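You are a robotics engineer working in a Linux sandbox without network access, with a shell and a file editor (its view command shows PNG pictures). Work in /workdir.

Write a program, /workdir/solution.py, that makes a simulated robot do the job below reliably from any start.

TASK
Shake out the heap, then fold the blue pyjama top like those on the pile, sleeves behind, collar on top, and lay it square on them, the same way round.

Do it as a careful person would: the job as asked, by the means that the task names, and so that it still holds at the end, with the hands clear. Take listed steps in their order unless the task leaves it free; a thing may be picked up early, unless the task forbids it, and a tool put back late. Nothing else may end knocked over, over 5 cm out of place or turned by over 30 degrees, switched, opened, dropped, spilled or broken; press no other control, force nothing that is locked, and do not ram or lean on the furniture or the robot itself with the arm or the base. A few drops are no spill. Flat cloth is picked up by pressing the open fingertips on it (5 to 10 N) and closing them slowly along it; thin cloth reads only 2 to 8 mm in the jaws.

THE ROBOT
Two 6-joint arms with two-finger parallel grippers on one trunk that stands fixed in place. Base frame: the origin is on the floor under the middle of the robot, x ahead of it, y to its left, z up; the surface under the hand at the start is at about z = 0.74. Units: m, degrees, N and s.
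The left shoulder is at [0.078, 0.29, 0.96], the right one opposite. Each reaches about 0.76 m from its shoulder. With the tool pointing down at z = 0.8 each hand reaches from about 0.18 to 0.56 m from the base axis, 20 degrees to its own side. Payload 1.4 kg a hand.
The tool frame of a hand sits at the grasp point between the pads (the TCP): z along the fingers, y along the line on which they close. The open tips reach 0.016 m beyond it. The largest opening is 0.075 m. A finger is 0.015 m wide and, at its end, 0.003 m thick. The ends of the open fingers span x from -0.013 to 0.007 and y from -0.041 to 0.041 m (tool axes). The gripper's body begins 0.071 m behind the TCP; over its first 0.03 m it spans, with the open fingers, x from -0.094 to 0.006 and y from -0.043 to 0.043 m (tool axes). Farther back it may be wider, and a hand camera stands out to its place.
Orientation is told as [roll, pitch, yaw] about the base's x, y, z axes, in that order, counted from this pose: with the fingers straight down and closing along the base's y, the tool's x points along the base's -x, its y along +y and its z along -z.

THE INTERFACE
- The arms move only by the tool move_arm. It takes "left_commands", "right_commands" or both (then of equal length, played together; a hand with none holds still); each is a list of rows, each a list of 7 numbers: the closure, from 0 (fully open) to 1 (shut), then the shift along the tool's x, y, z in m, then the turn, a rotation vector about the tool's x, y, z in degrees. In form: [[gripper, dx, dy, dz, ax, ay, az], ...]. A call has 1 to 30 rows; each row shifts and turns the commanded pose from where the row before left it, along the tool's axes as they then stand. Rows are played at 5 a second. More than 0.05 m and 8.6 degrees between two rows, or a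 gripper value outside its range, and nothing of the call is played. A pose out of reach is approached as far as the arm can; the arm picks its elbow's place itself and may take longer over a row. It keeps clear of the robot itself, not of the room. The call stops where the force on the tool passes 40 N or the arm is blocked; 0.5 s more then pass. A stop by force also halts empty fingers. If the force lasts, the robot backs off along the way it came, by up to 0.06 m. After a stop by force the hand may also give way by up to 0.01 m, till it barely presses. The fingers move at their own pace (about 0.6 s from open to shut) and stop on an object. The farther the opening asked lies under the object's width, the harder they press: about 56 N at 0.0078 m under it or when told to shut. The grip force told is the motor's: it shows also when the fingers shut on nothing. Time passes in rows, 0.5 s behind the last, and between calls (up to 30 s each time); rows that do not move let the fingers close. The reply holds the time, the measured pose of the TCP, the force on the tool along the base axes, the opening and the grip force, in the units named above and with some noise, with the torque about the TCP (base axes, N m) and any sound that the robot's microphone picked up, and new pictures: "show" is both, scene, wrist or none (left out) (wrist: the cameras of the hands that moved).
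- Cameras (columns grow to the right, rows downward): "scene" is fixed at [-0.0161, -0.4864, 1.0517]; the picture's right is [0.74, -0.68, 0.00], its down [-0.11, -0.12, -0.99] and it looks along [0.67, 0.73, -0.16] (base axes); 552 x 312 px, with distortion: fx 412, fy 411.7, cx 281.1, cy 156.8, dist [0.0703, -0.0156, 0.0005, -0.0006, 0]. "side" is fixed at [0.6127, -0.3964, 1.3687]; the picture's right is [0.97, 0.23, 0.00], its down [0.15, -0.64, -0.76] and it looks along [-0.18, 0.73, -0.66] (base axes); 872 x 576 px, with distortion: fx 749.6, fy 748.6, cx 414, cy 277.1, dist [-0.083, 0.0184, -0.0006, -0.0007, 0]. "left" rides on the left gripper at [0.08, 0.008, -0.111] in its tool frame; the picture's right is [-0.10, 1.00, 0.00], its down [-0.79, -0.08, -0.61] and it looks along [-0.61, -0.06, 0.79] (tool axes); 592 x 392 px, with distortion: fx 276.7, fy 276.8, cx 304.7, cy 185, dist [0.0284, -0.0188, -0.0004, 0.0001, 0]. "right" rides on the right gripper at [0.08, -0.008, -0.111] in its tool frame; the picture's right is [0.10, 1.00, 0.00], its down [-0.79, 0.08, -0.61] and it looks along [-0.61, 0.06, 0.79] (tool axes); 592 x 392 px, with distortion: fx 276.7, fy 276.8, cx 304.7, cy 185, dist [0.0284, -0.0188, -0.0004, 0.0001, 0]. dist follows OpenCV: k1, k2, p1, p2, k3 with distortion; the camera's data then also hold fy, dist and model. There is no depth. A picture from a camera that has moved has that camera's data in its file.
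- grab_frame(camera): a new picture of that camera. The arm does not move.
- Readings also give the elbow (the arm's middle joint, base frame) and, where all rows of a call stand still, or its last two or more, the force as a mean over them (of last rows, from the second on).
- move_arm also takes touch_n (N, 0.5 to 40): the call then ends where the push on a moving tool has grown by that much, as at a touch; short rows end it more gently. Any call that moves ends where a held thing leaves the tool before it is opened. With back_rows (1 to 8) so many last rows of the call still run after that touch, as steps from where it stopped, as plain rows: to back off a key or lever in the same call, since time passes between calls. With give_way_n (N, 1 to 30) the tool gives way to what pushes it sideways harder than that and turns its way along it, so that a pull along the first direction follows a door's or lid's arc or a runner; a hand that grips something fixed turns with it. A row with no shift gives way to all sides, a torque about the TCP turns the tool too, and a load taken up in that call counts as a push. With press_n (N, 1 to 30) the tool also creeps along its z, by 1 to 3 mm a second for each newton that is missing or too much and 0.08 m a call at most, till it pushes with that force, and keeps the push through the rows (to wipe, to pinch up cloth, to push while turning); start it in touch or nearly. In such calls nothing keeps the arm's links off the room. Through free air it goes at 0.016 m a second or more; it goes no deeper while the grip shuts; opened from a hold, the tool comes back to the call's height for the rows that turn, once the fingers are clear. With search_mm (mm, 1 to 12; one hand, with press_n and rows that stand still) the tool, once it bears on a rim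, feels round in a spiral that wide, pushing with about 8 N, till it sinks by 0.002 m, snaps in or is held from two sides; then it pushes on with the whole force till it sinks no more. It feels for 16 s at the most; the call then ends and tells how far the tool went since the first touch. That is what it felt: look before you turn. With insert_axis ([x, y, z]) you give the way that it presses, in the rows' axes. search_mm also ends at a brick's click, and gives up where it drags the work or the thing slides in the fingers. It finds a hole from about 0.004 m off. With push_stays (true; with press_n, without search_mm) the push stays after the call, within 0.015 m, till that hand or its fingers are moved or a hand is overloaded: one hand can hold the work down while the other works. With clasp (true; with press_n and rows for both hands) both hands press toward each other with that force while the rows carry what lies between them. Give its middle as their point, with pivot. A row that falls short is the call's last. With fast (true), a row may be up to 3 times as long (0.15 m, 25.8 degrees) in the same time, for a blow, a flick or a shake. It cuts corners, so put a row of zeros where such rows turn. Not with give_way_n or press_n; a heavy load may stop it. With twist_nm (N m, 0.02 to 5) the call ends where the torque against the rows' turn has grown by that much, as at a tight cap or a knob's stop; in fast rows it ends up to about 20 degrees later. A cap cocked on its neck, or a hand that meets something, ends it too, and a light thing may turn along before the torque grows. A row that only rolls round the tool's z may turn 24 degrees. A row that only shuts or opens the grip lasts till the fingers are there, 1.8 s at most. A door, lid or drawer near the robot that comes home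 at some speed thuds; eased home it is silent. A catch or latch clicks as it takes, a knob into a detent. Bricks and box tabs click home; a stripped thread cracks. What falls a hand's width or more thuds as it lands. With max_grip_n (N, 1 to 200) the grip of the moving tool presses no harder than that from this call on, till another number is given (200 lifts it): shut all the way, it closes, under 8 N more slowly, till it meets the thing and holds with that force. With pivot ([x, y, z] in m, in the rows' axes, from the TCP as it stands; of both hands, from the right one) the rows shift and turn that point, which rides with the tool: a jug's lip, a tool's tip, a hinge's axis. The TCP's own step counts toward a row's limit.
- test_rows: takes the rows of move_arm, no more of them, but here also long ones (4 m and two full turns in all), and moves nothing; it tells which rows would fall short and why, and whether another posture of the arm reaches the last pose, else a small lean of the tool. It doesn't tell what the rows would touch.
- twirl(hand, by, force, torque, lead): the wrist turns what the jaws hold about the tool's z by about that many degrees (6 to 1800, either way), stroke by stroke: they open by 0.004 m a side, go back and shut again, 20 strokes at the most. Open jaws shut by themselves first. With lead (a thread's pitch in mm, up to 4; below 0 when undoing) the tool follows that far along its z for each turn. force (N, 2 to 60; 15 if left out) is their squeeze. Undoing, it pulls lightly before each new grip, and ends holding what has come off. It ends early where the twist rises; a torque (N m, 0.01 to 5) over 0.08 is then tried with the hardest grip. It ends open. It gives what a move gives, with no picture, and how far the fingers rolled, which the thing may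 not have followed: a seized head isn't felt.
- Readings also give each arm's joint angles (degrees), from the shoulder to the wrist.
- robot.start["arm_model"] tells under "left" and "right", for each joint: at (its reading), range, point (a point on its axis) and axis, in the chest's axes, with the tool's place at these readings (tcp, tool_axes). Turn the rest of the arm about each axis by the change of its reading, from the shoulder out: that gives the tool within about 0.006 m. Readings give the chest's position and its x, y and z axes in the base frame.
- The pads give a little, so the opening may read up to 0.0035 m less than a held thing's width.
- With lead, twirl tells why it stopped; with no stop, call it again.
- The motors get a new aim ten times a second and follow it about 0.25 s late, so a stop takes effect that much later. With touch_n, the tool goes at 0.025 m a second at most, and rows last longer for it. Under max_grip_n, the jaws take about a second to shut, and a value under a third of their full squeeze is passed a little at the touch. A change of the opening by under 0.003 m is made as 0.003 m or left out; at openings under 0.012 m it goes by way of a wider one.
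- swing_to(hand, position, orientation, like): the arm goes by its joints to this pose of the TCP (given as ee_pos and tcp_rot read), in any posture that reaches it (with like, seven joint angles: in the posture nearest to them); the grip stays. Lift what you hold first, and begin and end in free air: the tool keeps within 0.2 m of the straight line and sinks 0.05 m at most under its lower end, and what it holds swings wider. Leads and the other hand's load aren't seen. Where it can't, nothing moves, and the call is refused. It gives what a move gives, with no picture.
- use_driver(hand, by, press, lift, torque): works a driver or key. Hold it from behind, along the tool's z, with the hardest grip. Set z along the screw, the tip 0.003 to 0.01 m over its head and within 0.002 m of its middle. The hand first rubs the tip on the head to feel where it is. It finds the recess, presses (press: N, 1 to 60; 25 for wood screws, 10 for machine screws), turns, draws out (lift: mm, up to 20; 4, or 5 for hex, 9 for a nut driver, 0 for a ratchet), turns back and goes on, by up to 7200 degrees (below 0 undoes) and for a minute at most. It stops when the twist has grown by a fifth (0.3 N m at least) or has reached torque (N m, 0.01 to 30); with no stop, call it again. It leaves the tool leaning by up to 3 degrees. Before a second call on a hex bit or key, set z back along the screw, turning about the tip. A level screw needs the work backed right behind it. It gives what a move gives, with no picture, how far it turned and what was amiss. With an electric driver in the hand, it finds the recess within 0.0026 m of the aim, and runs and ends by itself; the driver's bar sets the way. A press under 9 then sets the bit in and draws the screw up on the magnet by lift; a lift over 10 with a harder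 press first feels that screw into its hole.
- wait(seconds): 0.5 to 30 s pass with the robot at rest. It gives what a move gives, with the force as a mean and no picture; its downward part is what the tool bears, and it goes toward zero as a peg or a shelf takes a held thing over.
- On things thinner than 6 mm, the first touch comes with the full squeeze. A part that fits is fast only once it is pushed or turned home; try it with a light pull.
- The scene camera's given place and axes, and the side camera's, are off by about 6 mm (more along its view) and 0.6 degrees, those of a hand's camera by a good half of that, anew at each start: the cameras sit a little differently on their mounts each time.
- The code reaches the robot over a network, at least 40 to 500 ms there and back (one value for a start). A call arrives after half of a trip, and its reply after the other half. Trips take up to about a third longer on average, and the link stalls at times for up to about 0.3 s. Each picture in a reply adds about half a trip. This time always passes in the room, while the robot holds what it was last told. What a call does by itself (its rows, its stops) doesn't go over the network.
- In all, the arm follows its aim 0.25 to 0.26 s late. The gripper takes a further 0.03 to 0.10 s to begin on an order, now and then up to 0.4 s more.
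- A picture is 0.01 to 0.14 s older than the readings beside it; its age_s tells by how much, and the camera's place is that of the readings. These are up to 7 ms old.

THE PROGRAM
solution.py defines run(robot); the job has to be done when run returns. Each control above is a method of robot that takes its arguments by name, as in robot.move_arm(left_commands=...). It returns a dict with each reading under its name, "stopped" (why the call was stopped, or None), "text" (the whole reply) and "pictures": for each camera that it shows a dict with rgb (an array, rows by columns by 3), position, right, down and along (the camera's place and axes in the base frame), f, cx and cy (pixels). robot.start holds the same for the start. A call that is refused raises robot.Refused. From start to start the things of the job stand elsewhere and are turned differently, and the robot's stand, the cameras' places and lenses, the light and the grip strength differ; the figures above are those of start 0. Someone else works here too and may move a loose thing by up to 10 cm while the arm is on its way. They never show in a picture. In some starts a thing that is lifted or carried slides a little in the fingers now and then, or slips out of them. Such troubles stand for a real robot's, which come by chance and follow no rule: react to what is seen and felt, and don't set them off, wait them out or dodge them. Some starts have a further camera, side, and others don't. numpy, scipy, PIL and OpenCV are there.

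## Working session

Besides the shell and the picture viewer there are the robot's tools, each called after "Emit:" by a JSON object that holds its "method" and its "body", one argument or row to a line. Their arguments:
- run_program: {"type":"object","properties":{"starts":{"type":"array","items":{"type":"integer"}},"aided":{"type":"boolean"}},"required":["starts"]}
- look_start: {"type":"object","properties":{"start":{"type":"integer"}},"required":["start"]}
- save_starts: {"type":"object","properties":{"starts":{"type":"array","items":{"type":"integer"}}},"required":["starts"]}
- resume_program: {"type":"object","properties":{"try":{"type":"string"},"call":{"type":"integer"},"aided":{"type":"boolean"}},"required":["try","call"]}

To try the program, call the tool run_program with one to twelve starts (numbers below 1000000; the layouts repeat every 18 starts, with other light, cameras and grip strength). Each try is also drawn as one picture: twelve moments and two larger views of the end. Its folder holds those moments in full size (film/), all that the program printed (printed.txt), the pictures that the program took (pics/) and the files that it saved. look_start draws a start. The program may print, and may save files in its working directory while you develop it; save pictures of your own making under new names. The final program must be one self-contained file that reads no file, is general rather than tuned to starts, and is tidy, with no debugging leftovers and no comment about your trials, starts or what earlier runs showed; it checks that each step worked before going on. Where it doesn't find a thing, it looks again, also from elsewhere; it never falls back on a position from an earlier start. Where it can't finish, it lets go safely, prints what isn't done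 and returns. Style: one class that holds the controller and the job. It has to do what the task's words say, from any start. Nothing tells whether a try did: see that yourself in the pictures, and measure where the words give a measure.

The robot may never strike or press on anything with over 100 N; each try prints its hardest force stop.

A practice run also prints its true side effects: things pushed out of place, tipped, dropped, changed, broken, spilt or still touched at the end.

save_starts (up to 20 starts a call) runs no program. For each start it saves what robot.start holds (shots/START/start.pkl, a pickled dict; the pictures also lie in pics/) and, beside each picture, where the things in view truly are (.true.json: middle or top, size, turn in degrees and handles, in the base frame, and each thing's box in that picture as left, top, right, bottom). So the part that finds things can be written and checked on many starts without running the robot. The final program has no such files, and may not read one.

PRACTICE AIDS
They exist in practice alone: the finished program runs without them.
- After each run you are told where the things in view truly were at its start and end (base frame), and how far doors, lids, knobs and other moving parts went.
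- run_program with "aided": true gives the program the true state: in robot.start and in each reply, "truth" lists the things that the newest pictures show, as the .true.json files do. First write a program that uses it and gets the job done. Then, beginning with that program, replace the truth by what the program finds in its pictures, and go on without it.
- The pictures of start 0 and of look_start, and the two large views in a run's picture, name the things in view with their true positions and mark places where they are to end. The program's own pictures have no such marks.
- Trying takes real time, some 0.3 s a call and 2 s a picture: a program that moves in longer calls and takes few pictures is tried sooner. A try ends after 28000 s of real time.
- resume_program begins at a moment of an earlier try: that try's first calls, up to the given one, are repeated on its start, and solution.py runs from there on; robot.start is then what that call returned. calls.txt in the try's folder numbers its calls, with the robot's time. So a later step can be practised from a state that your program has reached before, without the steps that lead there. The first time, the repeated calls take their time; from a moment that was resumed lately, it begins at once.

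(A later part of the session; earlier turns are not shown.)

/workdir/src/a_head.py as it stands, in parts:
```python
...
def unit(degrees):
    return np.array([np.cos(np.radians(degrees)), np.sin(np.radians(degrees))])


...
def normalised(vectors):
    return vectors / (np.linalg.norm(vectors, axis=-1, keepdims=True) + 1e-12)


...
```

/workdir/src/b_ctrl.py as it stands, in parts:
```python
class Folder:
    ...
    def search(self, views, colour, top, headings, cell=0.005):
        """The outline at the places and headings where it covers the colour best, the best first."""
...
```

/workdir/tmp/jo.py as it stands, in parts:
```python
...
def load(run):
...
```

Emit:
{"method": "run_program", "body": {
  "starts": [13,9,1002,17,2,8,24,11,14,4,15,10],
  "aided": true
}}

```text
start 13: the program ran to its end; ended at 183 s after 103 calls; force stops 0; side effects: none; picture: runs/022_start13/film.png
truly, at the start (base frame, m): blue pyjama top middle [0.474, 0.042, 0.742], its own corners (two of the hem, then the upper outer ends) [[0.245, 0.211, 0.742], [0.241, -0.122, 0.742], [0.586, -0.212, 0.743], [0.592, 0.293, 0.743]], the middle of its top edge [0.677, 0.039, 0.742], 100% lying open; folded green pyjama top middle [0.461, -0.388, 0.771], turned -70.0 degrees; folded red pyjama top middle [0.458, -0.383, 0.75], turned -73.0 degrees
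truly, at the end (base frame, m): blue pyjama top middle [0.458, -0.375, 0.794], its own corners (two of the hem, then the upper outer ends) [[0.535, -0.308, 0.783], [0.563, -0.348, 0.783], [0.473, -0.307, 0.783], [0.498, -0.407, 0.791]], the middle of its top edge [0.553, -0.322, 0.79], 27% lying open; folded green pyjama top middle [0.467, -0.373, 0.771], turned -63.0 degrees; folded red pyjama top middle [0.463, -0.381, 0.75], turned -63.0 degrees
real 1205

start 9: the program ran to its end; ended at 173 s after 103 calls; force stops 0; side effects: none; picture: runs/022_start9/film.png
truly, at the start (base frame, m): blue pyjama top middle [0.499, 0.022, 0.742], its own corners (two of the hem, then the upper outer ends) [[0.268, 0.19, 0.742], [0.267, -0.143, 0.742], [0.612, -0.231, 0.743], [0.615, 0.274, 0.743]], the middle of its top edge [0.702, 0.021, 0.742], 100% lying open; folded green pyjama top middle [0.49, -0.398, 0.771], turned -87.0 degrees; folded red pyjama top middle [0.489, -0.394, 0.75], turned -90.0 degrees
truly, at the end (base frame, m): blue pyjama top middle [0.482, -0.388, 0.795], its own corners (two of the hem, then the upper outer ends) [[0.565, -0.344, 0.783], [0.578, -0.374, 0.783], [0.511, -0.327, 0.783], [0.519, -0.427, 0.792]], the middle of its top edge [0.59, -0.36, 0.792], 27% lying open; folded green pyjama top middle [0.486, -0.384, 0.771], turned -83.0 degrees; folded red pyjama top middle [0.485, -0.379, 0.75], turned -82.0 degrees; bathroom door lever middle [0.089, -0.719, 1.021], turned to -0.0 degrees (shut 0.0, open 40.0)
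truly, parts that move: bathroom door lever turns from 0 (shut) to 40 (open) degrees: -0 at the start, -0 to -0 on the way, -0 at the end
real 1145

start 1002: the program ran to its end; ended at 180 s after 104 calls; force stops 0; side effects: none; picture: runs/022_start1002/film.png
truly, at the start (base frame, m): blue pyjama top middle [0.411, 0.009, 0.742], its own corners (two of the hem, then the upper outer ends) [[0.187, 0.185, 0.742], [0.173, -0.148, 0.742], [0.515, -0.248, 0.743], [0.536, 0.256, 0.743]], the middle of its top edge [0.614, 0.0, 0.742], 100% lying open; folded green pyjama top middle [0.338, -0.496, 0.771], turned -100.0 degrees; folded red pyjama top middle [0.337, -0.497, 0.75], turned -102.0 degrees
truly, at the end (base frame, m): blue pyjama top middle [0.324, -0.489, 0.795], its own corners (two of the hem, then the upper outer ends) [[0.425, -0.492, 0.783], [0.437, -0.532, 0.785], [0.383, -0.422, 0.783], [0.343, -0.547, 0.791]], the middle of its top edge [0.423, -0.525, 0.791], 24% lying open; folded green pyjama top middle [0.335, -0.491, 0.771], turned -105.0 degrees; folded red pyjama top middle [0.329, -0.496, 0.75], turned -106.0 degrees
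real 1259

start 17: the program ran to its end; ended at 128 s after 85 calls; force stops 0; side effects: none; picture: runs/022_start17/film.png
truly, at the start (base frame, m): blue pyjama top middle [0.45, 0.125, 0.742], its own corners (two of the hem, then the upper outer ends) [[0.222, 0.295, 0.742], [0.216, -0.038, 0.742], [0.56, -0.13, 0.743], [0.569, 0.375, 0.743]], the middle of its top edge [0.653, 0.121, 0.742], 100% lying open; folded green pyjama top middle [0.417, -0.326, 0.771], turned -123.0 degrees; folded red pyjama top middle [0.415, -0.318, 0.75], turned -125.0 degrees
truly, at the end (base frame, m): blue pyjama top middle [0.393, -0.317, 0.798], its own corners (two of the hem, then the upper outer ends) [[0.49, -0.347, 0.783], [0.469, -0.348, 0.783], [0.421, -0.274, 0.782], [0.396, -0.369, 0.8]], the middle of its top edge [0.488, -0.373, 0.785], 26% lying open; folded green pyjama top middle [0.417, -0.326, 0.771], turned -123.0 degrees; folded red pyjama top middle [0.415, -0.318, 0.75], turned -125.0 degrees
truly, parts that move: bathroom door lever turns from 0 (shut) to 40 (open) degrees: -0 at the start, -0 to -0 on the way, -0 at the end
Not done: the blue top is on the pile, but does not lie square on it
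real 1067

start 2: the program ran to its end; ended at 173 s after 103 calls; force stops 0; side effects: none; picture: runs/022_start2/film.png
truly, at the start (base frame, m): blue pyjama top middle [0.463, 0.007, 0.742], its own corners (two of the hem, then the upper outer ends) [[0.238, 0.182, 0.742], [0.225, -0.151, 0.742], [0.568, -0.25, 0.743], [0.588, 0.254, 0.743]], the middle of its top edge [0.666, -0.001, 0.742], 100% lying open; folded green pyjama top middle [0.511, -0.429, 0.771], turned -82.0 degrees; folded red pyjama top middle [0.511, -0.42, 0.75], turned -84.0 degrees
truly, at the end (base frame, m): blue pyjama top middle [0.498, -0.41, 0.795], its own corners (two of the hem, then the upper outer ends) [[0.585, -0.329, 0.783], [0.582, -0.4, 0.783], [0.501, -0.379, 0.782], [0.557, -0.41, 0.796]], the middle of its top edge [0.599, -0.367, 0.784], 28% lying open; folded green pyjama top middle [0.502, -0.411, 0.771], turned -75.0 degrees; folded red pyjama top middle [0.498, -0.408, 0.75], turned -73.0 degrees
real 1272

start 8: the program ran to its end; ended at 181 s after 103 calls; force stops 0; side effects: none; picture: runs/022_start8/film.png
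truly, at the start (base frame, m): blue pyjama top middle [0.46, 0.018, 0.742], its own corners (two of the hem, then the upper outer ends) [[0.23, 0.186, 0.742], [0.227, -0.147, 0.742], [0.573, -0.235, 0.743], [0.577, 0.269, 0.743]], the middle of its top edge [0.663, 0.016, 0.742], 100% lying open; folded green pyjama top middle [0.364, -0.424, 0.771], turned -82.0 degrees; folded red pyjama top middle [0.364, -0.416, 0.75], turned -84.0 degrees
truly, at the end (base frame, m): blue pyjama top middle [0.352, -0.425, 0.796], its own corners (two of the hem, then the upper outer ends) [[0.444, -0.356, 0.783], [0.436, -0.41, 0.783], [0.377, -0.364, 0.782], [0.388, -0.453, 0.791]], the middle of its top edge [0.456, -0.403, 0.788], 26% lying open; folded green pyjama top middle [0.372, -0.419, 0.771], turned -78.0 degrees; folded red pyjama top middle [0.375, -0.417, 0.75], turned -81.0 degrees
real 1254

start 24: the program ran to its end; ended at 191 s after 103 calls; force stops 0; side effects: none; picture: runs/022_start24/film.png
truly, at the start (base frame, m): blue pyjama top middle [0.409, 0.086, 0.742], its own corners (two of the hem, then the upper outer ends) [[0.17, 0.242, 0.742], [0.186, -0.091, 0.742], [0.536, -0.161, 0.743], [0.512, 0.344, 0.743]], the middle of its top edge [0.612, 0.096, 0.742], 100% lying open; folded green pyjama top middle [0.333, -0.392, 0.771], turned -86.0 degrees; folded red pyjama top middle [0.333, -0.386, 0.75], turned -89.0 degrees
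truly, at the end (base frame, m): blue pyjama top middle [0.319, -0.394, 0.795], its own corners (two of the hem, then the upper outer ends) [[0.418, -0.352, 0.783], [0.409, -0.382, 0.783], [0.34, -0.324, 0.783], [0.342, -0.427, 0.79]], the middle of its top edge [0.429, -0.395, 0.787], 26% lying open; folded green pyjama top middle [0.339, -0.39, 0.771], turned -85.0 degrees; folded red pyjama top middle [0.342, -0.391, 0.75], turned -90.0 degrees
truly, parts that move: bathroom door lever turns from 0 (shut) to 40 (open) degrees: -0 at the start, -0 to -0 on the way, -0 at the end
real 1264

start 11: the program ran to its end; ended at 173 s after 103 calls; force stops 0; side effects: none; picture: runs/022_start11/film.png
truly, at the start (base frame, m): blue pyjama top middle [0.506, 0.033, 0.742], its own corners (two of the hem, then the upper outer ends) [[0.271, 0.194, 0.742], [0.278, -0.139, 0.742], [0.626, -0.217, 0.743], [0.613, 0.287, 0.741]], the middle of its top edge [0.709, 0.037, 0.742], 100% lying open; folded green pyjama top middle [0.513, -0.405, 0.771], turned -100.0 degrees; folded red pyjama top middle [0.511, -0.405, 0.75], turned -103.0 degrees
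truly, at the end (base frame, m): blue pyjama top middle [0.47, -0.388, 0.793], its own corners (two of the hem, then the upper outer ends) [[0.592, -0.359, 0.783], [0.553, -0.397, 0.783], [0.485, -0.329, 0.783], [0.5, -0.405, 0.791]], the middle of its top edge [0.578, -0.417, 0.786], 27% lying open; folded green pyjama top middle [0.494, -0.396, 0.771], turned -100.0 degrees; folded red pyjama top middle [0.491, -0.404, 0.75], turned -100.0 degrees
real 1270

start 14: the program ran to its end; ended at 172 s after 103 calls; force stops 0; side effects: none; picture: runs/022_start14/film.png
truly, at the start (base frame, m): blue pyjama top middle [0.469, -0.07, 0.742], its own corners (two of the hem, then the upper outer ends) [[0.241, 0.101, 0.742], [0.234, -0.232, 0.742], [0.578, -0.325, 0.743], [0.589, 0.179, 0.743]], the middle of its top edge [0.672, -0.075, 0.742], 100% lying open; folded green pyjama top middle [0.458, -0.477, 0.771], turned -110.0 degrees; folded red pyjama top middle [0.457, -0.47, 0.75], turned -113.0 degrees
truly, at the end (base frame, m): blue pyjama top middle [0.427, -0.466, 0.796], its own corners (two of the hem, then the upper outer ends) [[0.541, -0.461, 0.783], [0.506, -0.519, 0.783], [0.463, -0.428, 0.783], [0.461, -0.517, 0.794]], the middle of its top edge [0.53, -0.486, 0.788], 26% lying open; folded green pyjama top middle [0.433, -0.461, 0.771], turned -110.0 degrees; folded red pyjama top middle [0.43, -0.463, 0.75], turned -111.0 degrees
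real 1256

start 4: the program ran to its end; ended at 212 s after 123 calls; force stops 0; side effects: none; picture: runs/022_start4/film.png
truly, at the start (base frame, m): blue pyjama top middle [0.451, -0.032, 0.742], its own corners (two of the hem, then the upper outer ends) [[0.223, 0.139, 0.742], [0.216, -0.194, 0.742], [0.56, -0.287, 0.743], [0.571, 0.218, 0.743]], the middle of its top edge [0.654, -0.037, 0.742], 100% lying open; folded green pyjama top middle [0.454, -0.495, 0.771], turned -110.0 degrees; folded red pyjama top middle [0.452, -0.489, 0.75], turned -112.0 degrees
truly, at the end (base frame, m): blue pyjama top middle [0.411, -0.469, 0.795], its own corners (two of the hem, then the upper outer ends) [[0.524, -0.471, 0.783], [0.485, -0.493, 0.783], [0.434, -0.428, 0.783], [0.443, -0.509, 0.791]], the middle of its top edge [0.515, -0.515, 0.785], 28% lying open; folded green pyjama top middle [0.425, -0.476, 0.771], turned -113.0 degrees; folded red pyjama top middle [0.42, -0.472, 0.75], turned -115.0 degrees
real 1385

start 15: the program ran to its end; ended at 214 s after 103 calls; force stops 0; side effects: none; picture: runs/022_start15/film.png
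truly, at the start (base frame, m): blue pyjama top middle [0.463, 0.074, 0.742], its own corners (two of the hem, then the upper outer ends) [[0.234, 0.244, 0.742], [0.229, -0.089, 0.742], [0.574, -0.18, 0.743], [0.582, 0.324, 0.743]], the middle of its top edge [0.666, 0.07, 0.742], 100% lying open; folded green pyjama top middle [0.474, -0.341, 0.771], turned -89.0 degrees; folded red pyjama top middle [0.473, -0.338, 0.75], turned -92.0 degrees
truly, at the end (base frame, m): blue pyjama top middle [0.456, -0.333, 0.793], its own corners (two of the hem, then the upper outer ends) [[0.556, -0.288, 0.783], [0.556, -0.342, 0.783], [0.459, -0.294, 0.783], [0.491, -0.339, 0.796]], the middle of its top edge [0.565, -0.312, 0.787], 28% lying open; folded green pyjama top middle [0.472, -0.331, 0.771], turned -84.0 degrees; folded red pyjama top middle [0.473, -0.327, 0.75], turned -83.0 degrees
real 1329

start 10: the program ran to its end; ended at 169 s after 103 calls; force stops 0; side effects: none; picture: runs/022_start10/film.png
truly, at the start (base frame, m): blue pyjama top middle [0.446, 0.027, 0.742], its own corners (two of the hem, then the upper outer ends) [[0.208, 0.184, 0.742], [0.222, -0.149, 0.742], [0.571, -0.22, 0.743], [0.55, 0.284, 0.743]], the middle of its top edge [0.649, 0.035, 0.742], 100% lying open; folded green pyjama top middle [0.413, -0.403, 0.771], turned -92.0 degrees; folded red pyjama top middle [0.411, -0.402, 0.75], turned -94.0 degrees
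truly, at the end (base frame, m): blue pyjama top middle [0.391, -0.405, 0.793], its own corners (two of the hem, then the upper outer ends) [[0.507, -0.359, 0.783], [0.477, -0.407, 0.783], [0.408, -0.354, 0.783], [0.435, -0.434, 0.791]], the middle of its top edge [0.502, -0.407, 0.786], 27% lying open; folded green pyjama top middle [0.41, -0.399, 0.771], turned -92.0 degrees; folded red pyjama top middle [0.41, -0.403, 0.75], turned -92.0 degrees
real 1244
```

```bash
cd /workdir; grep -H -E "NEAT|STOP|Not done" runs/022_start*/log.txt | sed 's/{.left.*//' | cut -c1-200; python3 tools/hang.py '022_start*' 1,2; cp tmp/a.png tmp/b.png; python3 tools/top.py '022_start*' laid
```

```text
runs/022_start10/log.txt:  NEAT True [-0.009 -0.01  -0.005  0.006] 0.6 
runs/022_start1002/log.txt:#29 123s pinch n5 |l [0.487 0.14  0.746] [-79.  36.   1.] e[0. 0. 0.] F2 w11.5 T-0.02 |r [ 0.516 -0.013  0.747] [-79.  -5.   1.] e[0. 0. 0.] F3 w12.6 T-0.02 STOP stopped in 
runs/022_start1002/log.txt:  NEAT True [-0.005  0.002  0.006 -0.005] -0.0 
runs/022_start11/log.txt:  NEAT True [-0.017 -0.001 -0.012  0.007] 0.4 
runs/022_start13/log.txt:  NEAT True [-0.005 -0.003  0.007  0.004] 0.5 
runs/022_start14/log.txt:  NEAT True [ 0.    -0.006  0.013  0.015] 6.4 
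runs/022_start15/log.txt:  NEAT True [-0.004 -0.011  0.001  0.011] 1.7 
runs/022_start17/log.txt:  NEAT False [-0.028 -0.026 -0.035 -0.014] 1.4 
runs/022_start17/log.txt:Not done: the blue top is on the pile, but does not lie square on it
runs/022_start2/log.txt:  NEAT True [ 0.003 -0.003  0.006  0.024] 7.1 
runs/022_start24/log.txt:  NEAT True [-0.011 -0.006 -0.014 -0.002] -2.9 
runs/022_start4/log.txt:  NEAT True [-0.004 -0.012  0.001  0.016] 3.6 
runs/022_start8/log.txt:  NEAT True [-0.008 -0.011 -0.019  0.002] -2.7 
runs/022_start9/log.txt:  NEAT True [-0.003 -0.006  0.013  0.003] 4.4 
```

View /workdir/tmp/a.png

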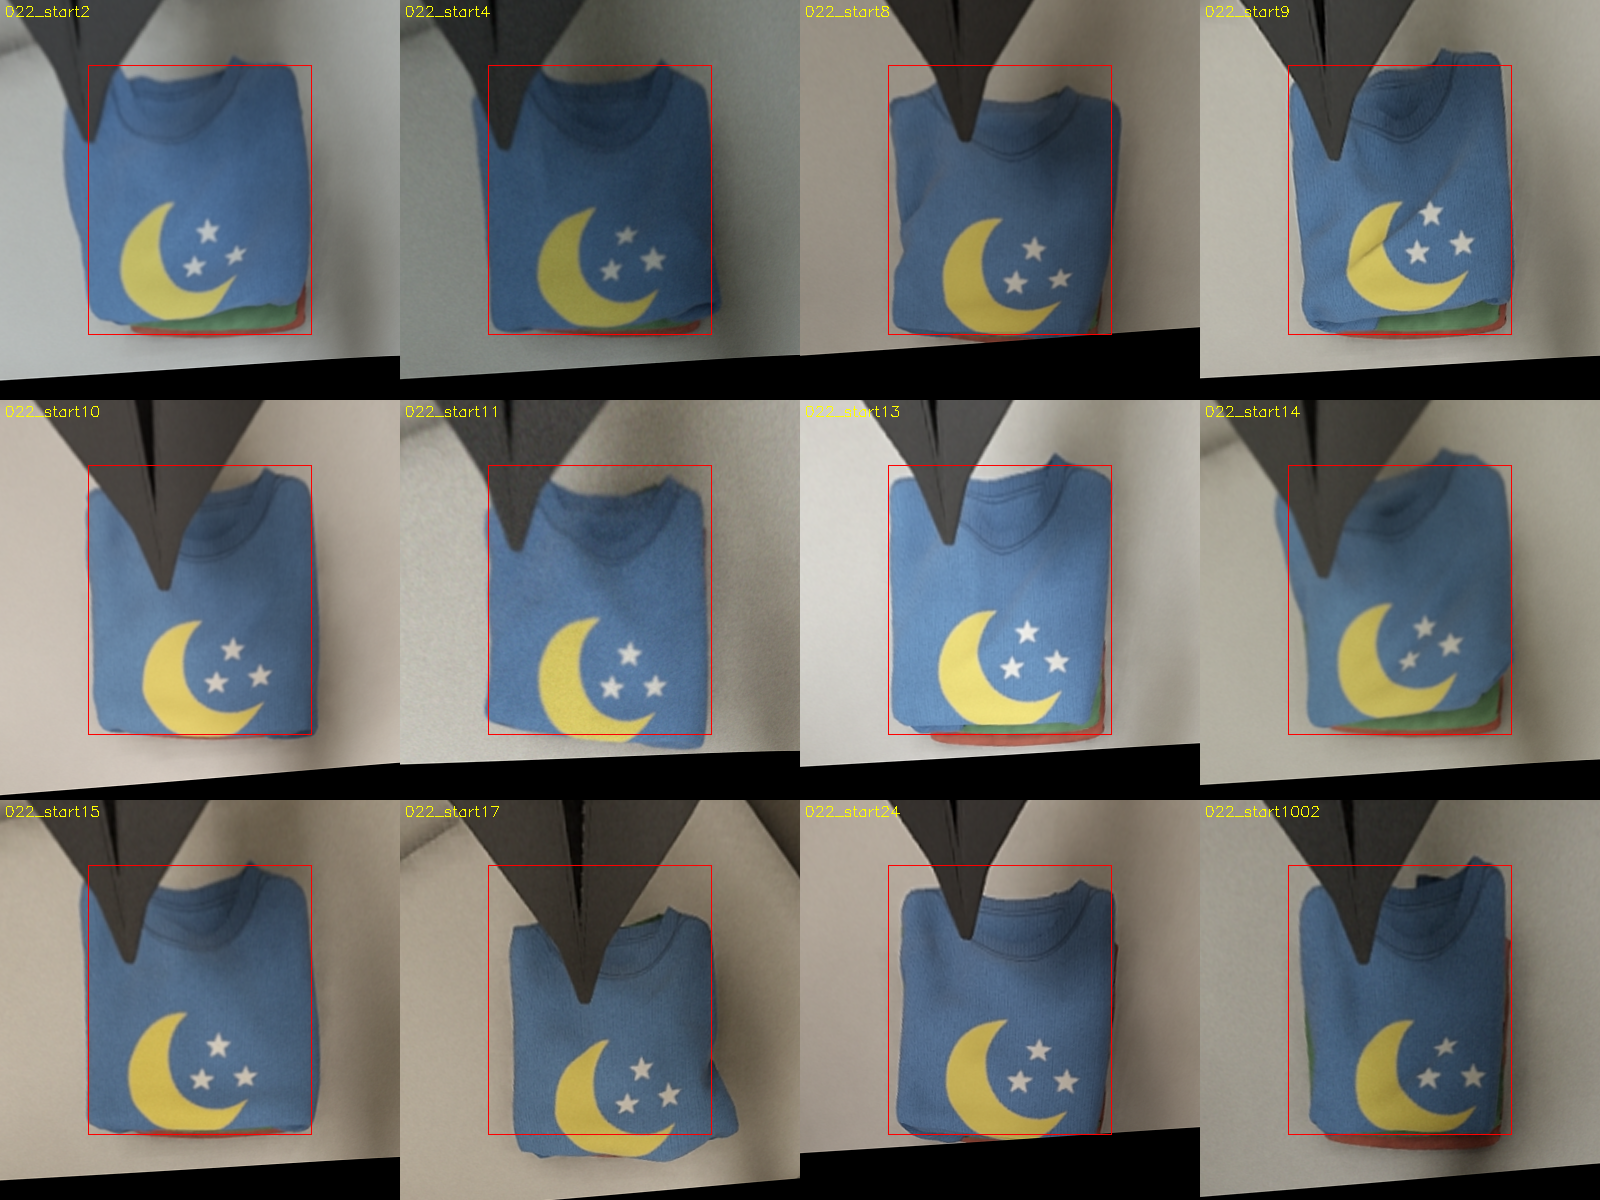

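View /workdir/tmp/b.png

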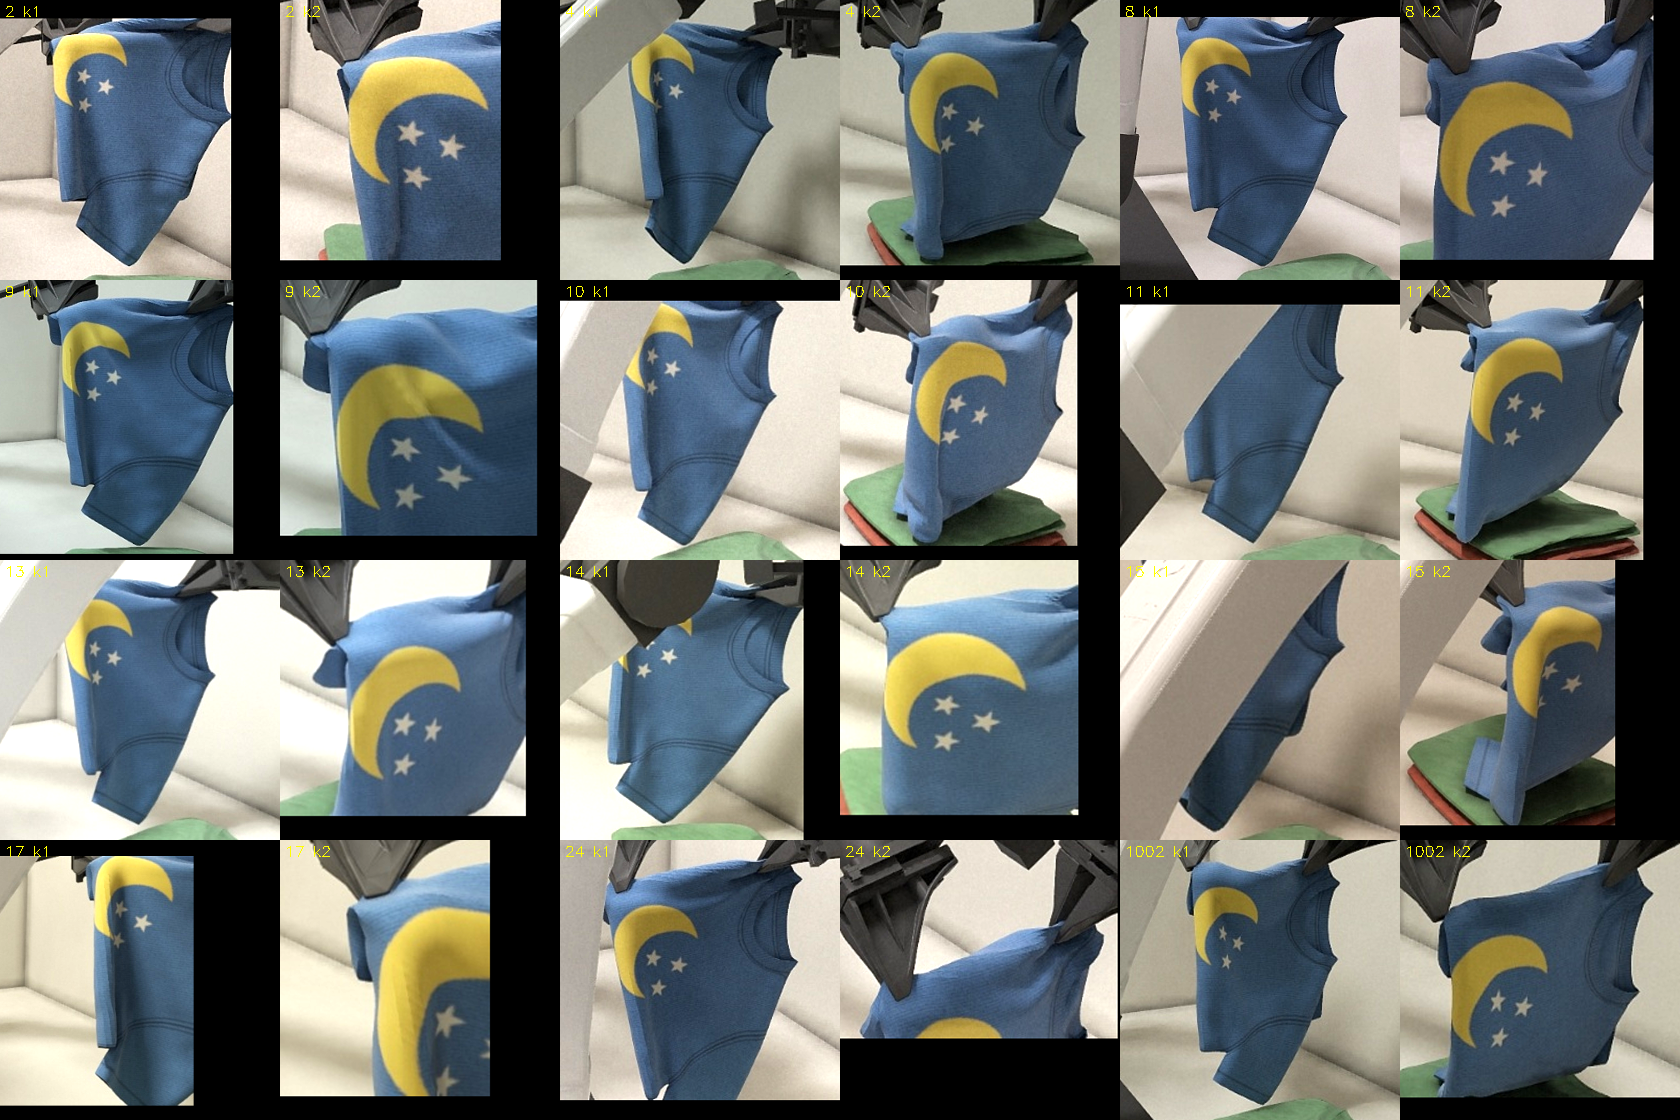

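```bash
cd /workdir && cat > tools/grip.py <<'E'
import sys,glob,cv2,numpy as np
ims=[]
for run in sorted(glob.glob('/workdir/runs/'+sys.argv[1]),key=lambda r:int(r.split('start')[1])):
    for f in sorted(glob.glob(run+f'/v_*_grip_{sys.argv[2]}.jpg'))[-2:]:
        c=cv2.imread(f)[60:340,130:470]; c=np.clip(c*1.3,0,255).astype(np.uint8); cv2.putText(c,run.split('start')[1],(4,16),0,0.5,(0,0,255),1); ims.append(c)
ims+=[0*ims[0]]*(-len(ims)%6); cv2.imwrite('/workdir/tmp/a.png',np.vstack([np.hstack(ims[i:i+6]) for i in range(0,len(ims),6)]))
E
python3 tools/grip.py '022_start*' left; grep STOP runs/022_start1002/log.txt | cut -c150-400
```

```text
 T-0.02 STOP stopped in row 4 (left hand): the held thing left the tool; the commanded pose is now the measured one []
```

View /workdir/tmp/a.png

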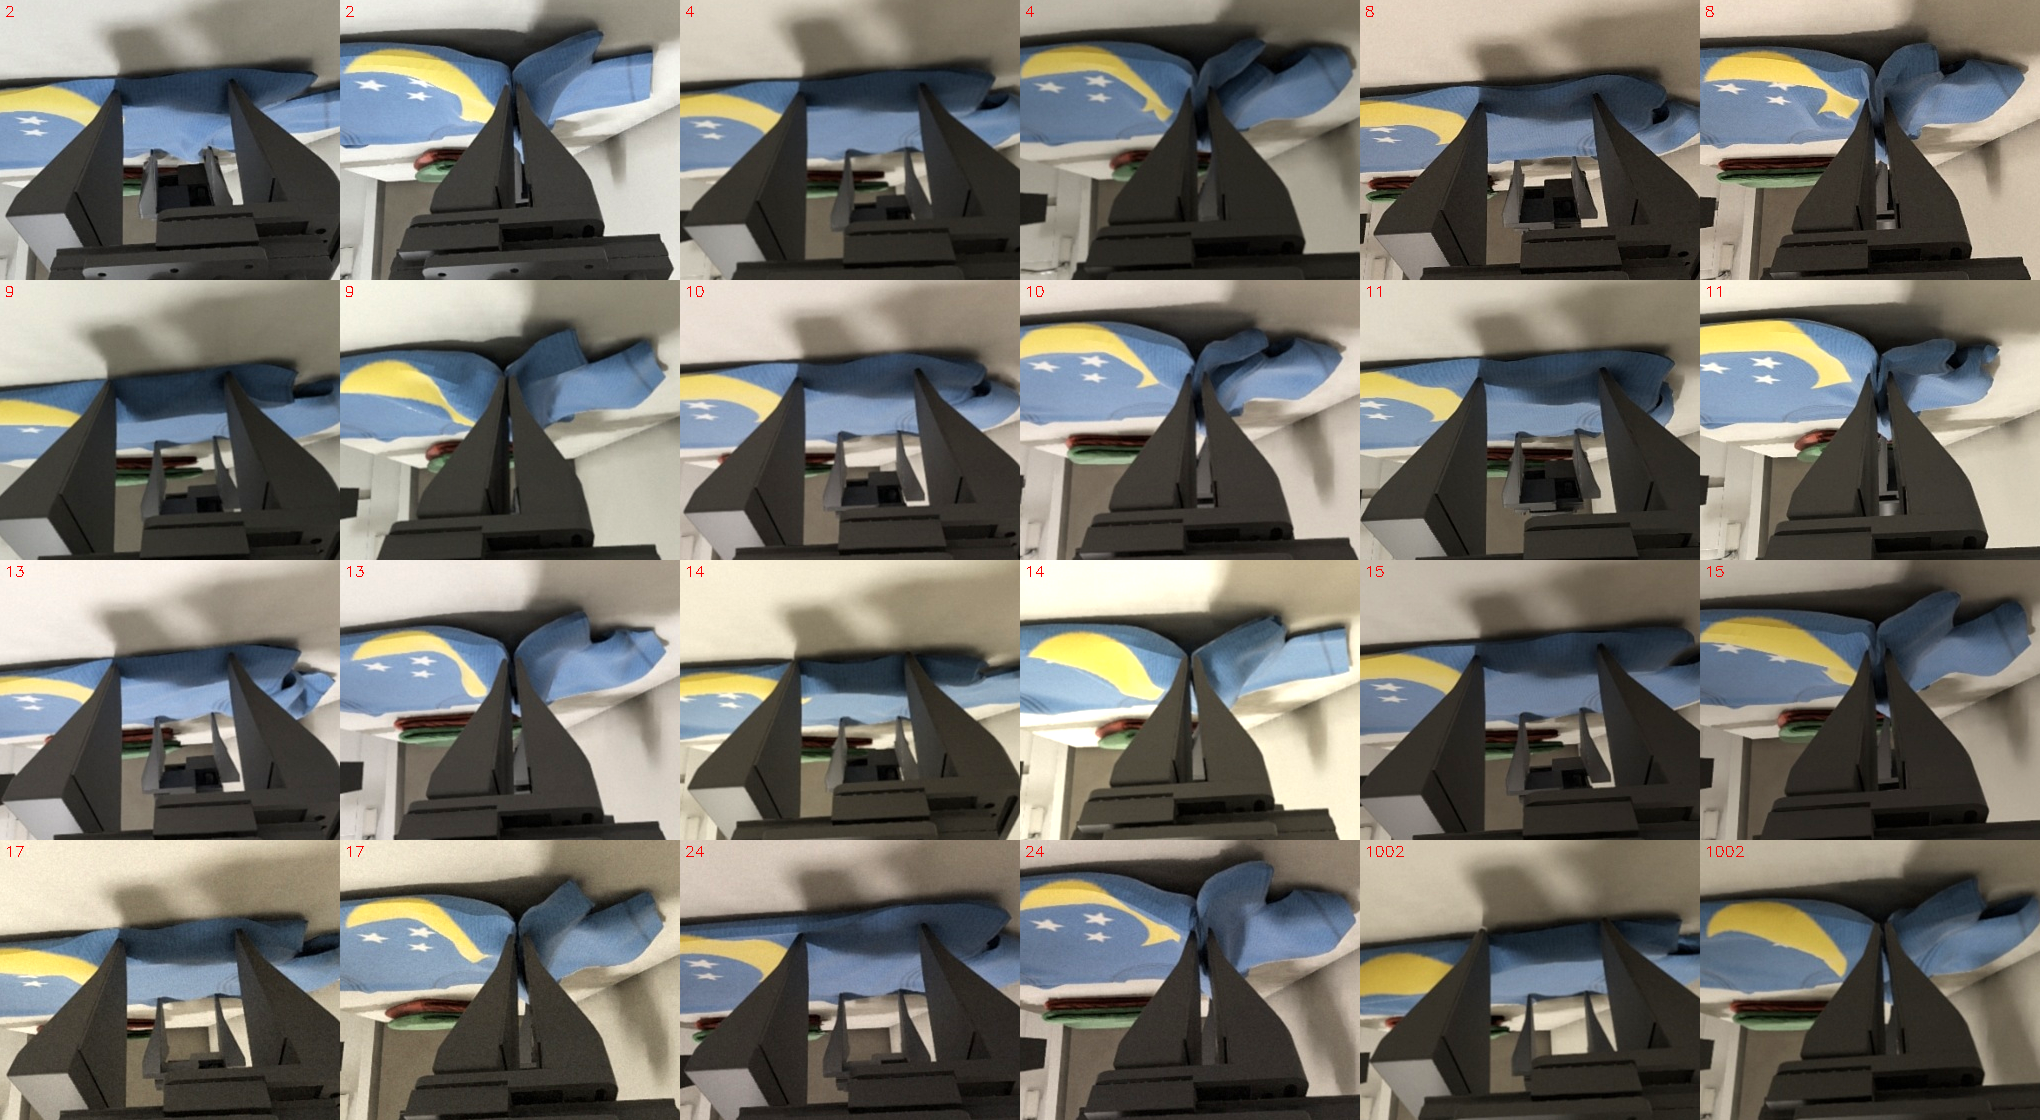

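```bash
cd /workdir && cat > tools/skew.py <<'E'
import sys,re,glob,numpy as np
sys.path.insert(0,'/workdir'); from solution import *
for run in [r for g in sys.argv[1].split(',') for r in sorted(glob.glob('/workdir/runs/'+g),key=lambda r:int(r.split('start')[1]))]:
    T=open(run+'/log.txt').read().split('\n'); idx=[i for i,l in enumerate(T) if l.startswith('      hem')]; out=''
    for i in idx[:2]:
        P=[np.array((m[0]+' '+m[1]).split(),float) for m in re.findall(r'\|[lr] \[([^]]*)\] \[([^]]*)\]',T[i-1])]
        Q=np.array([np.array(m.split(','),float) for m in re.findall(r'\[([-0-9., ]+)\]',T[i])])
        if len(Q)<5 or len(P)<2: continue
        e=normalised((P[1]-P[0])[:2]); tip,neck=Q[2],Q[4]
        out+=' | dz(r-l) %3.0f  tip-neck %4.0f dz %3.0f  neck below r %3.0f tip below l %3.0f'%(1000*(P[1]-P[0])[2],1000*(tip-neck)[:2]@e,1000*(neck-tip)[2],1000*(P[1][2]-neck[2]),1000*(P[0][2]-tip[2]))
    n=[l for l in T if 'NEAT' in l]
    print(run.split('/')[-1].ljust(14),out,n[0].split('{')[0][6:] if n else '')
E
python3 tools/skew.py '020_*,022_*'; grep -E "SEE|TRUE|TELL|green|red" runs/022_start17/log.txt | cut -c1-330
```

```text
020_start7      | dz(r-l)  -2  tip-neck  -84 dz 252  neck below r  68 tip below l 322 | dz(r-l)   0  tip-neck  -73 dz 256  neck below r  62 tip below l 318  True [-0.012 -0.01  -0.014  0.001] -3.1 
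020_start9      | dz(r-l)  -5  tip-neck -113 dz 237  neck below r  71 tip below l 313 | dz(r-l)  -9  tip-neck -120 dz 233  neck below r  69 tip below l 311  True [-0.009 -0.005 -0.001  0.008] 1.8 
020_start11     | dz(r-l)  -4  tip-neck  -51 dz 257  neck below r  53 tip below l 314 | dz(r-l) -10  tip-neck  -83 dz 250  neck below r  59 tip below l 319  True [-0.004 -0.001  0.009  0.008] 3.4 
020_start13     | dz(r-l)  -7  tip-neck -109 dz 237  neck below r  63 tip below l 307 | dz(r-l)  -6  tip-neck -105 dz 240  neck below r  61 tip below l 307  True [-0.003 -0.012 -0.     0.006] -0.1 
020_start14     | dz(r-l) -11  tip-neck -119 dz 238  neck below r  65 tip below l 314 | dz(r-l) -15  tip-neck -127 dz 231  neck below r  64 tip below l 310  True [-0.002 -0.008  0.002  0.015] 3.4 
020_start16     | dz(r-l)  -1  tip-neck  -92 dz 249  neck below r  68 tip below l 318 | dz(r-l)  -7  tip-neck  -86 dz 251  neck below r  59 tip below l 317  True [-0.    -0.009  0.004  0.001] -0.7 
020_start17     | dz(r-l)   2  tip-neck  -99 dz 244  neck below r  75 tip below l 317 | dz(r-l)  -5  tip-neck -108 dz 240  neck below r  74 tip below l 319  True [-0.021 -0.007 -0.021 -0.007] -1.0 
020_start19     | dz(r-l)  -2  tip-neck  -96 dz 247  neck below r  73 tip below l 322 | dz(r-l)  -8  tip-neck  -94 dz 249  neck below r  62 tip below l 319  True [-0.007  0.002  0.012  0.005] 0.3 
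020_start21     | dz(r-l)   0  tip-neck -107 dz 241  neck below r  79 tip below l 320 | dz(r-l)  -5  tip-neck -105 dz 240  neck below r  74 tip below l 319  True [-0.01  -0.001 -0.005  0.006] -2.0 
020_start23     | dz(r-l)   2  tip-neck  -97 dz 247  neck below r  69 tip below l 314 | dz(r-l)  -6  tip-neck -100 dz 246  neck below r  62 tip below l 314  True [-0.003 -0.007  0.004  0.006] -1.5 
020_start24     | dz(r-l)  -3  tip-neck -116 dz 238  neck below r  68 tip below l 309 | dz(r-l)  -7  tip-neck -115 dz 239  neck below r  63 tip below l 309  True [-0.007 -0.015 -0.014  0.002] -1.5 
020_start1002   | dz(r-l)   2  tip-neck  -90 dz 249  neck below r  74 tip below l 321 | dz(r-l) -10  tip-neck  -99 dz 244  neck below r  68 tip below l 322  True [-0.015 -0.009 -0.004 -0.001] 0.4 
022_start2      | dz(r-l) -10  tip-neck -105 dz 239  neck below r  64 tip below l 313 | dz(r-l)   6  tip-neck  -91 dz 245  neck below r  56 tip below l 295  True [ 0.003 -0.003  0.006  0.024] 7.1 
022_start4      | dz(r-l)  -5  tip-neck -107 dz 242  neck below r  76 tip below l 323 | dz(r-l)  -8  tip-neck -117 dz 235  neck below r  74 tip below l 317  True [-0.004 -0.012  0.001  0.016] 3.6 
022_start8      | dz(r-l) -12  tip-neck -107 dz 243  neck below r  70 tip below l 325 | dz(r-l)  -2  tip-neck  -81 dz 254  neck below r  60 tip below l 316  True [-0.008 -0.011 -0.019  0.002] -2.7 
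022_start9      | dz(r-l)   0  tip-neck  -82 dz 251  neck below r  64 tip below l 315 | dz(r-l)  -4  tip-neck  -81 dz 252  neck below r  59 tip below l 315  True [-0.003 -0.006  0.013  0.003] 4.4 
022_start10     | dz(r-l)  -5  tip-neck  -99 dz 246  neck below r  74 tip below l 325 | dz(r-l)  -6  tip-neck -101 dz 246  neck below r  66 tip below l 318  True [-0.009 -0.01  -0.005  0.006] 0.6 
022_start11     | dz(r-l)  -9  tip-neck  -99 dz 244  neck below r  73 tip below l 326 | dz(r-l)   6  tip-neck  -97 dz 246  neck below r  69 tip below l 309  True [-0.017 -0.001 -0.012  0.007] 0.4 
022_start13     | dz(r-l)  -6  tip-neck  -88 dz 250  neck below r  63 tip below l 319 | dz(r-l)  -7  tip-neck  -88 dz 250  neck below r  60 tip below l 317  True [-0.005 -0.003  0.007  0.004] 0.5 
022_start14     | dz(r-l) -12  tip-neck  -91 dz 249  neck below r  65 tip below l 326 | dz(r-l) -19  tip-neck -108 dz 242  neck below r  63 tip below l 324  True [ 0.    -0.006  0.013  0.015] 6.4 
022_start15     | dz(r-l)  -7  tip-neck -105 dz 242  neck below r  65 tip below l 314 | dz(r-l)  -8  tip-neck -113 dz 237  neck below r  65 tip below l 310  True [-0.004 -0.011  0.001  0.011] 1.7 
022_start17     | dz(r-l)  -1  tip-neck  -94 dz 246  neck below r  73 tip below l 320 | dz(r-l)  -5  tip-neck -108 dz 239  neck below r  68 tip below l 312  False [-0.028 -0.026 -0.035 -0.014] 1.4 
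022_start24     | dz(r-l)   0  tip-neck  -92 dz 249  neck below r  73 tip below l 322 | dz(r-l)  15  tip-neck  -69 dz 256  neck below r  69 tip below l 310  True [-0.011 -0.006 -0.014 -0.002] -2.9 
022_start1002   | dz(r-l)  -1  tip-neck  -78 dz 251  neck below r  73 tip below l 325 | dz(r-l)  -7  tip-neck  -85 dz 251  neck below r  69 tip below l 327  True [-0.005  0.002  0.006 -0.005] -0.0 
  SEE blue x=0.207 y=0.137 z=0.743 heading=-2.644 scale=1.000 seen=0.980 agrees=0.976 mid [0.432 0.126] [-0.8 -0.2  0.4  2.3  2.9  0.6] [-0.3  1.   0.6  4.6  0.4  1.5]
  TRUE centre=[0.45, 0.125, 0.742] neck=[0.653, 0.121, 0.742] [[0.222, 0.295, 0.742], [0.216, -0.038, 0.742]] neck seen [0.641 0.117]
  SEE blue x=0.200 y=0.132 z=0.743 heading=-1.691 scale=1.001 agrees=0.983 mid [0.425 0.126] [-1.3 -0.6  0.6  3.   3.  -0.5] [-1.   0.8  0.4  5.8  1.1  0.1]
  TRUE centre=[0.45, 0.125, 0.742] neck=[0.653, 0.121, 0.742] [[0.222, 0.295, 0.742], [0.216, -0.038, 0.742]] neck seen [0.634 0.119]
  SEE green x=0.103 y=-0.138 z=0.777 heading=-33.110 scale=0.993 crease=0.233 left=0.089 right=0.089 agrees=0.984 mid [ 0.386 -0.324]
  TRUE centre=[0.417, -0.326, 0.771] yaw=-123.0  neck seen [ 0.463 -0.374]
  SEE blue x=0.353 y=0.342 z=0.745 heading=-78.906 scale=1.000 crease=0.218 crease_slant=0.002 hem=0.430 hem_slant=-0.026 left=0.239 left_slant=-0.128 right=0.226 right_slant=-0.072 seen=0.784 agrees=0.939 mid [0.417 0.014]
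  TRUE centre=[0.428, 0.032, 0.746] neck=[0.451, -0.08, 0.745] [[0.611, -0.032, 0.742], [0.296, -0.108, 0.742]] neck seen [ 0.436 -0.084]
  SEE green x=0.107 y=-0.141 z=0.777 heading=-33.799 scale=0.987 crease=0.233 left=0.089 right=0.089 seen=0.848 agrees=0.952 mid [ 0.387 -0.328]
  TRUE centre=[0.417, -0.326, 0.771] yaw=-123.0  neck seen [ 0.463 -0.379]
  SEE blue x=0.353 y=0.343 z=0.745 heading=-78.618 scale=1.000 crease=0.218 crease_slant=0.008 hem=0.431 hem_slant=-0.024 left=0.239 left_slant=-0.128 right=0.227 right_slant=-0.072 seen=0.873 agrees=0.932 mid [0.419 0.015]
  TRUE centre=[0.428, 0.032, 0.746] neck=[0.451, -0.08, 0.745] [[0.611, -0.032, 0.742], [0.296, -0.108, 0.742]] neck seen [ 0.439 -0.083]
  SEE blue x=0.065 y=-0.138 z=0.794 heading=-32.429 crease=0.242 left=0.085 right=0.084 seen=0.706 agrees=0.857 mid [ 0.358 -0.323]
  TRUE centre=[0.393, -0.317, 0.798] neck=[0.488, -0.373, 0.785] [[0.49, -0.347, 0.783], [0.469, -0.348, 0.783]] neck seen [ 0.432 -0.37 ]
  TELL 35 laid [[0.49, -0.347, 0.783], [0.469, -0.348, 0.783], [0.421, -0.274, 0.782], [0.396, -0.369, 0.8]] neck [0.488, -0.373, 0.785] top 0.833 corners [[0.437, -0.444, 0.79], [0.524, -0.296, 0.806], [0.36, -0.198, 0.797], [0.275, -0.358, 0.812]]
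      green [0.417, -0.326, 0.771] -33.0
      red [0.415, -0.318, 0.75] -35.0
```

```bash
cd /workdir && cat > tools/corn.py <<'E'
import sys,re,glob,numpy as np
sys.path.insert(0,'/workdir'); from solution import *
A=[]
for run in [r for g in sys.argv[1].split(',') for r in sorted(glob.glob('/workdir/runs/'+g),key=lambda r:int(r.split('start')[1]))]:
    T=open(run+'/log.txt').read().split('\n'); idx=[i for i,l in enumerate(T) if l.startswith('  TELL') and 'green' in T[i+1]]
    if not idx: continue
    i=idx[-1]; Q=np.array([np.array(m.split(','),float) for m in re.findall(r'\[([-0-9., ]+)\]',T[i])]); top=float(re.search(r'top ([0-9.]+)',T[i])[1])
    g=np.array(re.findall(r'\[([-0-9., ]+)\]',T[i+1])[0].split(','),float); h=float(T[i+1].split()[-1])
    L=np.c_[(Q[:,:2]-g[:2])@unit(h),(Q[:,:2]-g[:2])@unit(h+90)]*1000; C=L[5:]; C=C[np.lexsort((-np.sign(C[:,1]),-np.sign(C[:,0])))]
    row=np.r_[C.ravel(),L[4],L[0],L[1],L[2],L[3],(top-0.782)*1000]; A.append(row)
    print(run.split('/')[-1].ljust(14),'FL %4.0f %4.0f FR %4.0f %4.0f NL %4.0f %4.0f NR %4.0f %4.0f | neck %4.0f %3.0f | hem %4.0f %3.0f %4.0f %3.0f | slv %3.0f %3.0f %3.0f %3.0f | top %2.0f'%tuple(row))
for n,f in (('mean',np.mean),('std',np.std)): print(n.ljust(14),'FL %4.0f %4.0f FR %4.0f %4.0f NL %4.0f %4.0f NR %4.0f %4.0f | neck %4.0f %3.0f | hem %4.0f %3.0f %4.0f %3.0f | slv %3.0f %3.0f %3.0f %3.0f | top %2.0f'%tuple(f(A,0)))
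E
python3 tools/corn.py '020_*,022_*'; python3 - <<'E'
import json,glob
for f in glob.glob('/workdir/shots/7/pics/*side.true.json')[:1]:
    for t in json.load(open(f))['things']: print(t)
E
```

```text
020_start7     FL   79   85 FR   84  -93 NL -107   89 NR -132  -78 | neck   78  -5 | hem   86  37   84 -18 | slv  10  57 -25 -35 | top 36
020_start9     FL   82   90 FR   97  -84 NL -114   78 NR -104  -88 | neck   95  -1 | hem   87  35   77  -7 | slv -13  41  22 -38 | top 50
020_start11    FL   87   95 FR  112  -75 NL -117   74 NR  -81  -94 | neck   86  19 | hem   95  49  106  -7 | slv  14  56  -7 -43 | top 43
020_start13    FL   88   97 FR   98  -88 NL -104   92 NR  -72  -98 | neck   99   8 | hem   96  41   97 -23 | slv  10  39  21 -40 | top 46
020_start14    FL   89   88 FR  101  -90 NL -106   74 NR  -99  -88 | neck   94   5 | hem   98  29   85 -24 | slv  -1  36  33  -8 | top 50
020_start16    FL   91   88 FR  108  -95 NL -104   80 NR -102  -78 | neck  101 -10 | hem   90  20   96 -27 | slv  34  57   7 -39 | top 40
020_start17    FL   73   87 FR   76  -95 NL -121   74 NR -124  -58 | neck   84  -5 | hem   83  32   81   5 | slv   3  53   6 -48 | top 39
020_start19    FL   85   88 FR  104  -86 NL -114   76 NR -109  -78 | neck  102  -5 | hem   77  21   96 -18 | slv  25  68  21 -27 | top 34
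020_start21    FL   77   92 FR   84  -94 NL -109   82 NR -110  -70 | neck   93  -8 | hem   86  23   62   1 | slv   3  62  25 -18 | top 44
020_start23    FL   91   88 FR   92  -88 NL -101   90 NR -119  -59 | neck   99  -5 | hem   91  23   92 -24 | slv  19  54  15 -23 | top 41
020_start24    FL   95   84 FR   95  -92 NL -106   78 NR -113  -90 | neck   91  -5 | hem   98  24   75 -27 | slv  -2  39  29 -39 | top 39
020_start1002  FL   73   87 FR   86  -89 NL -122   78 NR -122  -71 | neck   91 -10 | hem   76  33   74  -3 | slv  19  59  11 -36 | top 42
022_start2     FL   92  103 FR  104  -82 NL -102   78 NR  -93  -84 | neck  105  17 | hem  101  58   80 -10 | slv   7  31  53 -13 | top 53
022_start4     FL   88   92 FR   95  -81 NL -114   83 NR -103  -96 | neck   98  -1 | hem   89  43   62   8 | slv -10  48  29 -23 | top 49
022_start8     FL   74   96 FR   80 -100 NL -113   81 NR -121  -67 | neck   85  -2 | hem   84  47   64  -5 | slv  16  53   9 -37 | top 48
022_start9     FL   82   87 FR  115  -85 NL -112   70 NR  -90  -94 | neck  106  11 | hem   83  30   93  -1 | slv  32  54  28 -47 | top 40
022_start10    FL   84   94 FR   89  -92 NL -115   73 NR -116  -96 | neck   92  -5 | hem   96  43   67  -6 | slv  -4  45  26 -34 | top 40
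022_start11    FL   87   95 FR   81  -86 NL -112   87 NR -132  -82 | neck   86  -6 | hem   90  53   58   9 | slv -20  64   7  -8 | top 34
022_start13    FL   84   90 FR  102  -88 NL -105   87 NR -107  -72 | neck  100   6 | hem   90  27   97 -21 | slv  35  56  12 -44 | top 34
022_start14    FL   86   94 FR  105  -89 NL -113   64 NR  -62  -97 | neck  100  10 | hem  101  37   88 -30 | slv  17  41  45 -43 | top 46
022_start15    FL   80   98 FR   97  -80 NL -109   92 NR -114  -89 | neck   94   9 | hem   88  34   82 -20 | slv  -9  38  18 -10 | top 38
022_start17    FL   73   83 FR   81  -88 NL -118   76 NR -102 -104 | neck   85  -1 | hem   73  22   56  10 | slv -25  46   6 -48 | top 51
022_start24    FL   80   83 FR   87  -94 NL -111   79 NR -130  -69 | neck   89 -13 | hem   82  31   70   2 | slv   7  66  -0 -37 | top 35
022_start1002  FL   80   83 FR  103  -83 NL -106   73 NR -113  -73 | neck   94 -10 | hem   87  22  109 -13 | slv  29  79  22 -52 | top 40
mean           FL   83   90 FR   95  -88 NL -111   80 NR -107  -82 | neck   94  -0 | hem   89  34   81 -10 | slv   8  52  17 -33 | top 42
std            FL    6    5 FR   11    6 NL    6    7 NR   18   13 | neck    7   9 | hem    8  11   15  12 | slv  16  11  16  13 | top  6
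{'name': 'blue pyjama top', 'centre': [0.419, 0.032, 0.742], 'corners': [[0.187, -0.133, 0.742], [0.531, -0.221, 0.743], [0.535, 0.283, 0.743], [0.189, 0.2, 0.742]], 'top_z': 0.749, 'own_corners': [[0.189, 0.2, 0.742], [0.187, -0.133, 0.742], [0.531, -0.221, 0.743], [0.535, 0.283, 0.743]], 'lies_open': 1.0, 'neck': [0.622, 0.031, 0.742], 'box': [158, 65, 555, 531]}
{'name': 'folded green pyjama top', 'centre': [0.349, -0.405, 0.771], 'size': [0.189, 0.229, 0.021], 'yaw': -81.0, 'tilt': 0, 'foot_top_z': [0.761, 0.782], 'box': [572, 3, 715, 147]}
{'name': 'folded red pyjama top', 'centre': [0.349, -0.396, 0.75], 'size': [0.189, 0.229, 0.021], 'yaw': -84.0, 'tilt': 0, 'foot_top_z': [0.738, 0.762], 'box': [567, 56, 711, 161]}
```

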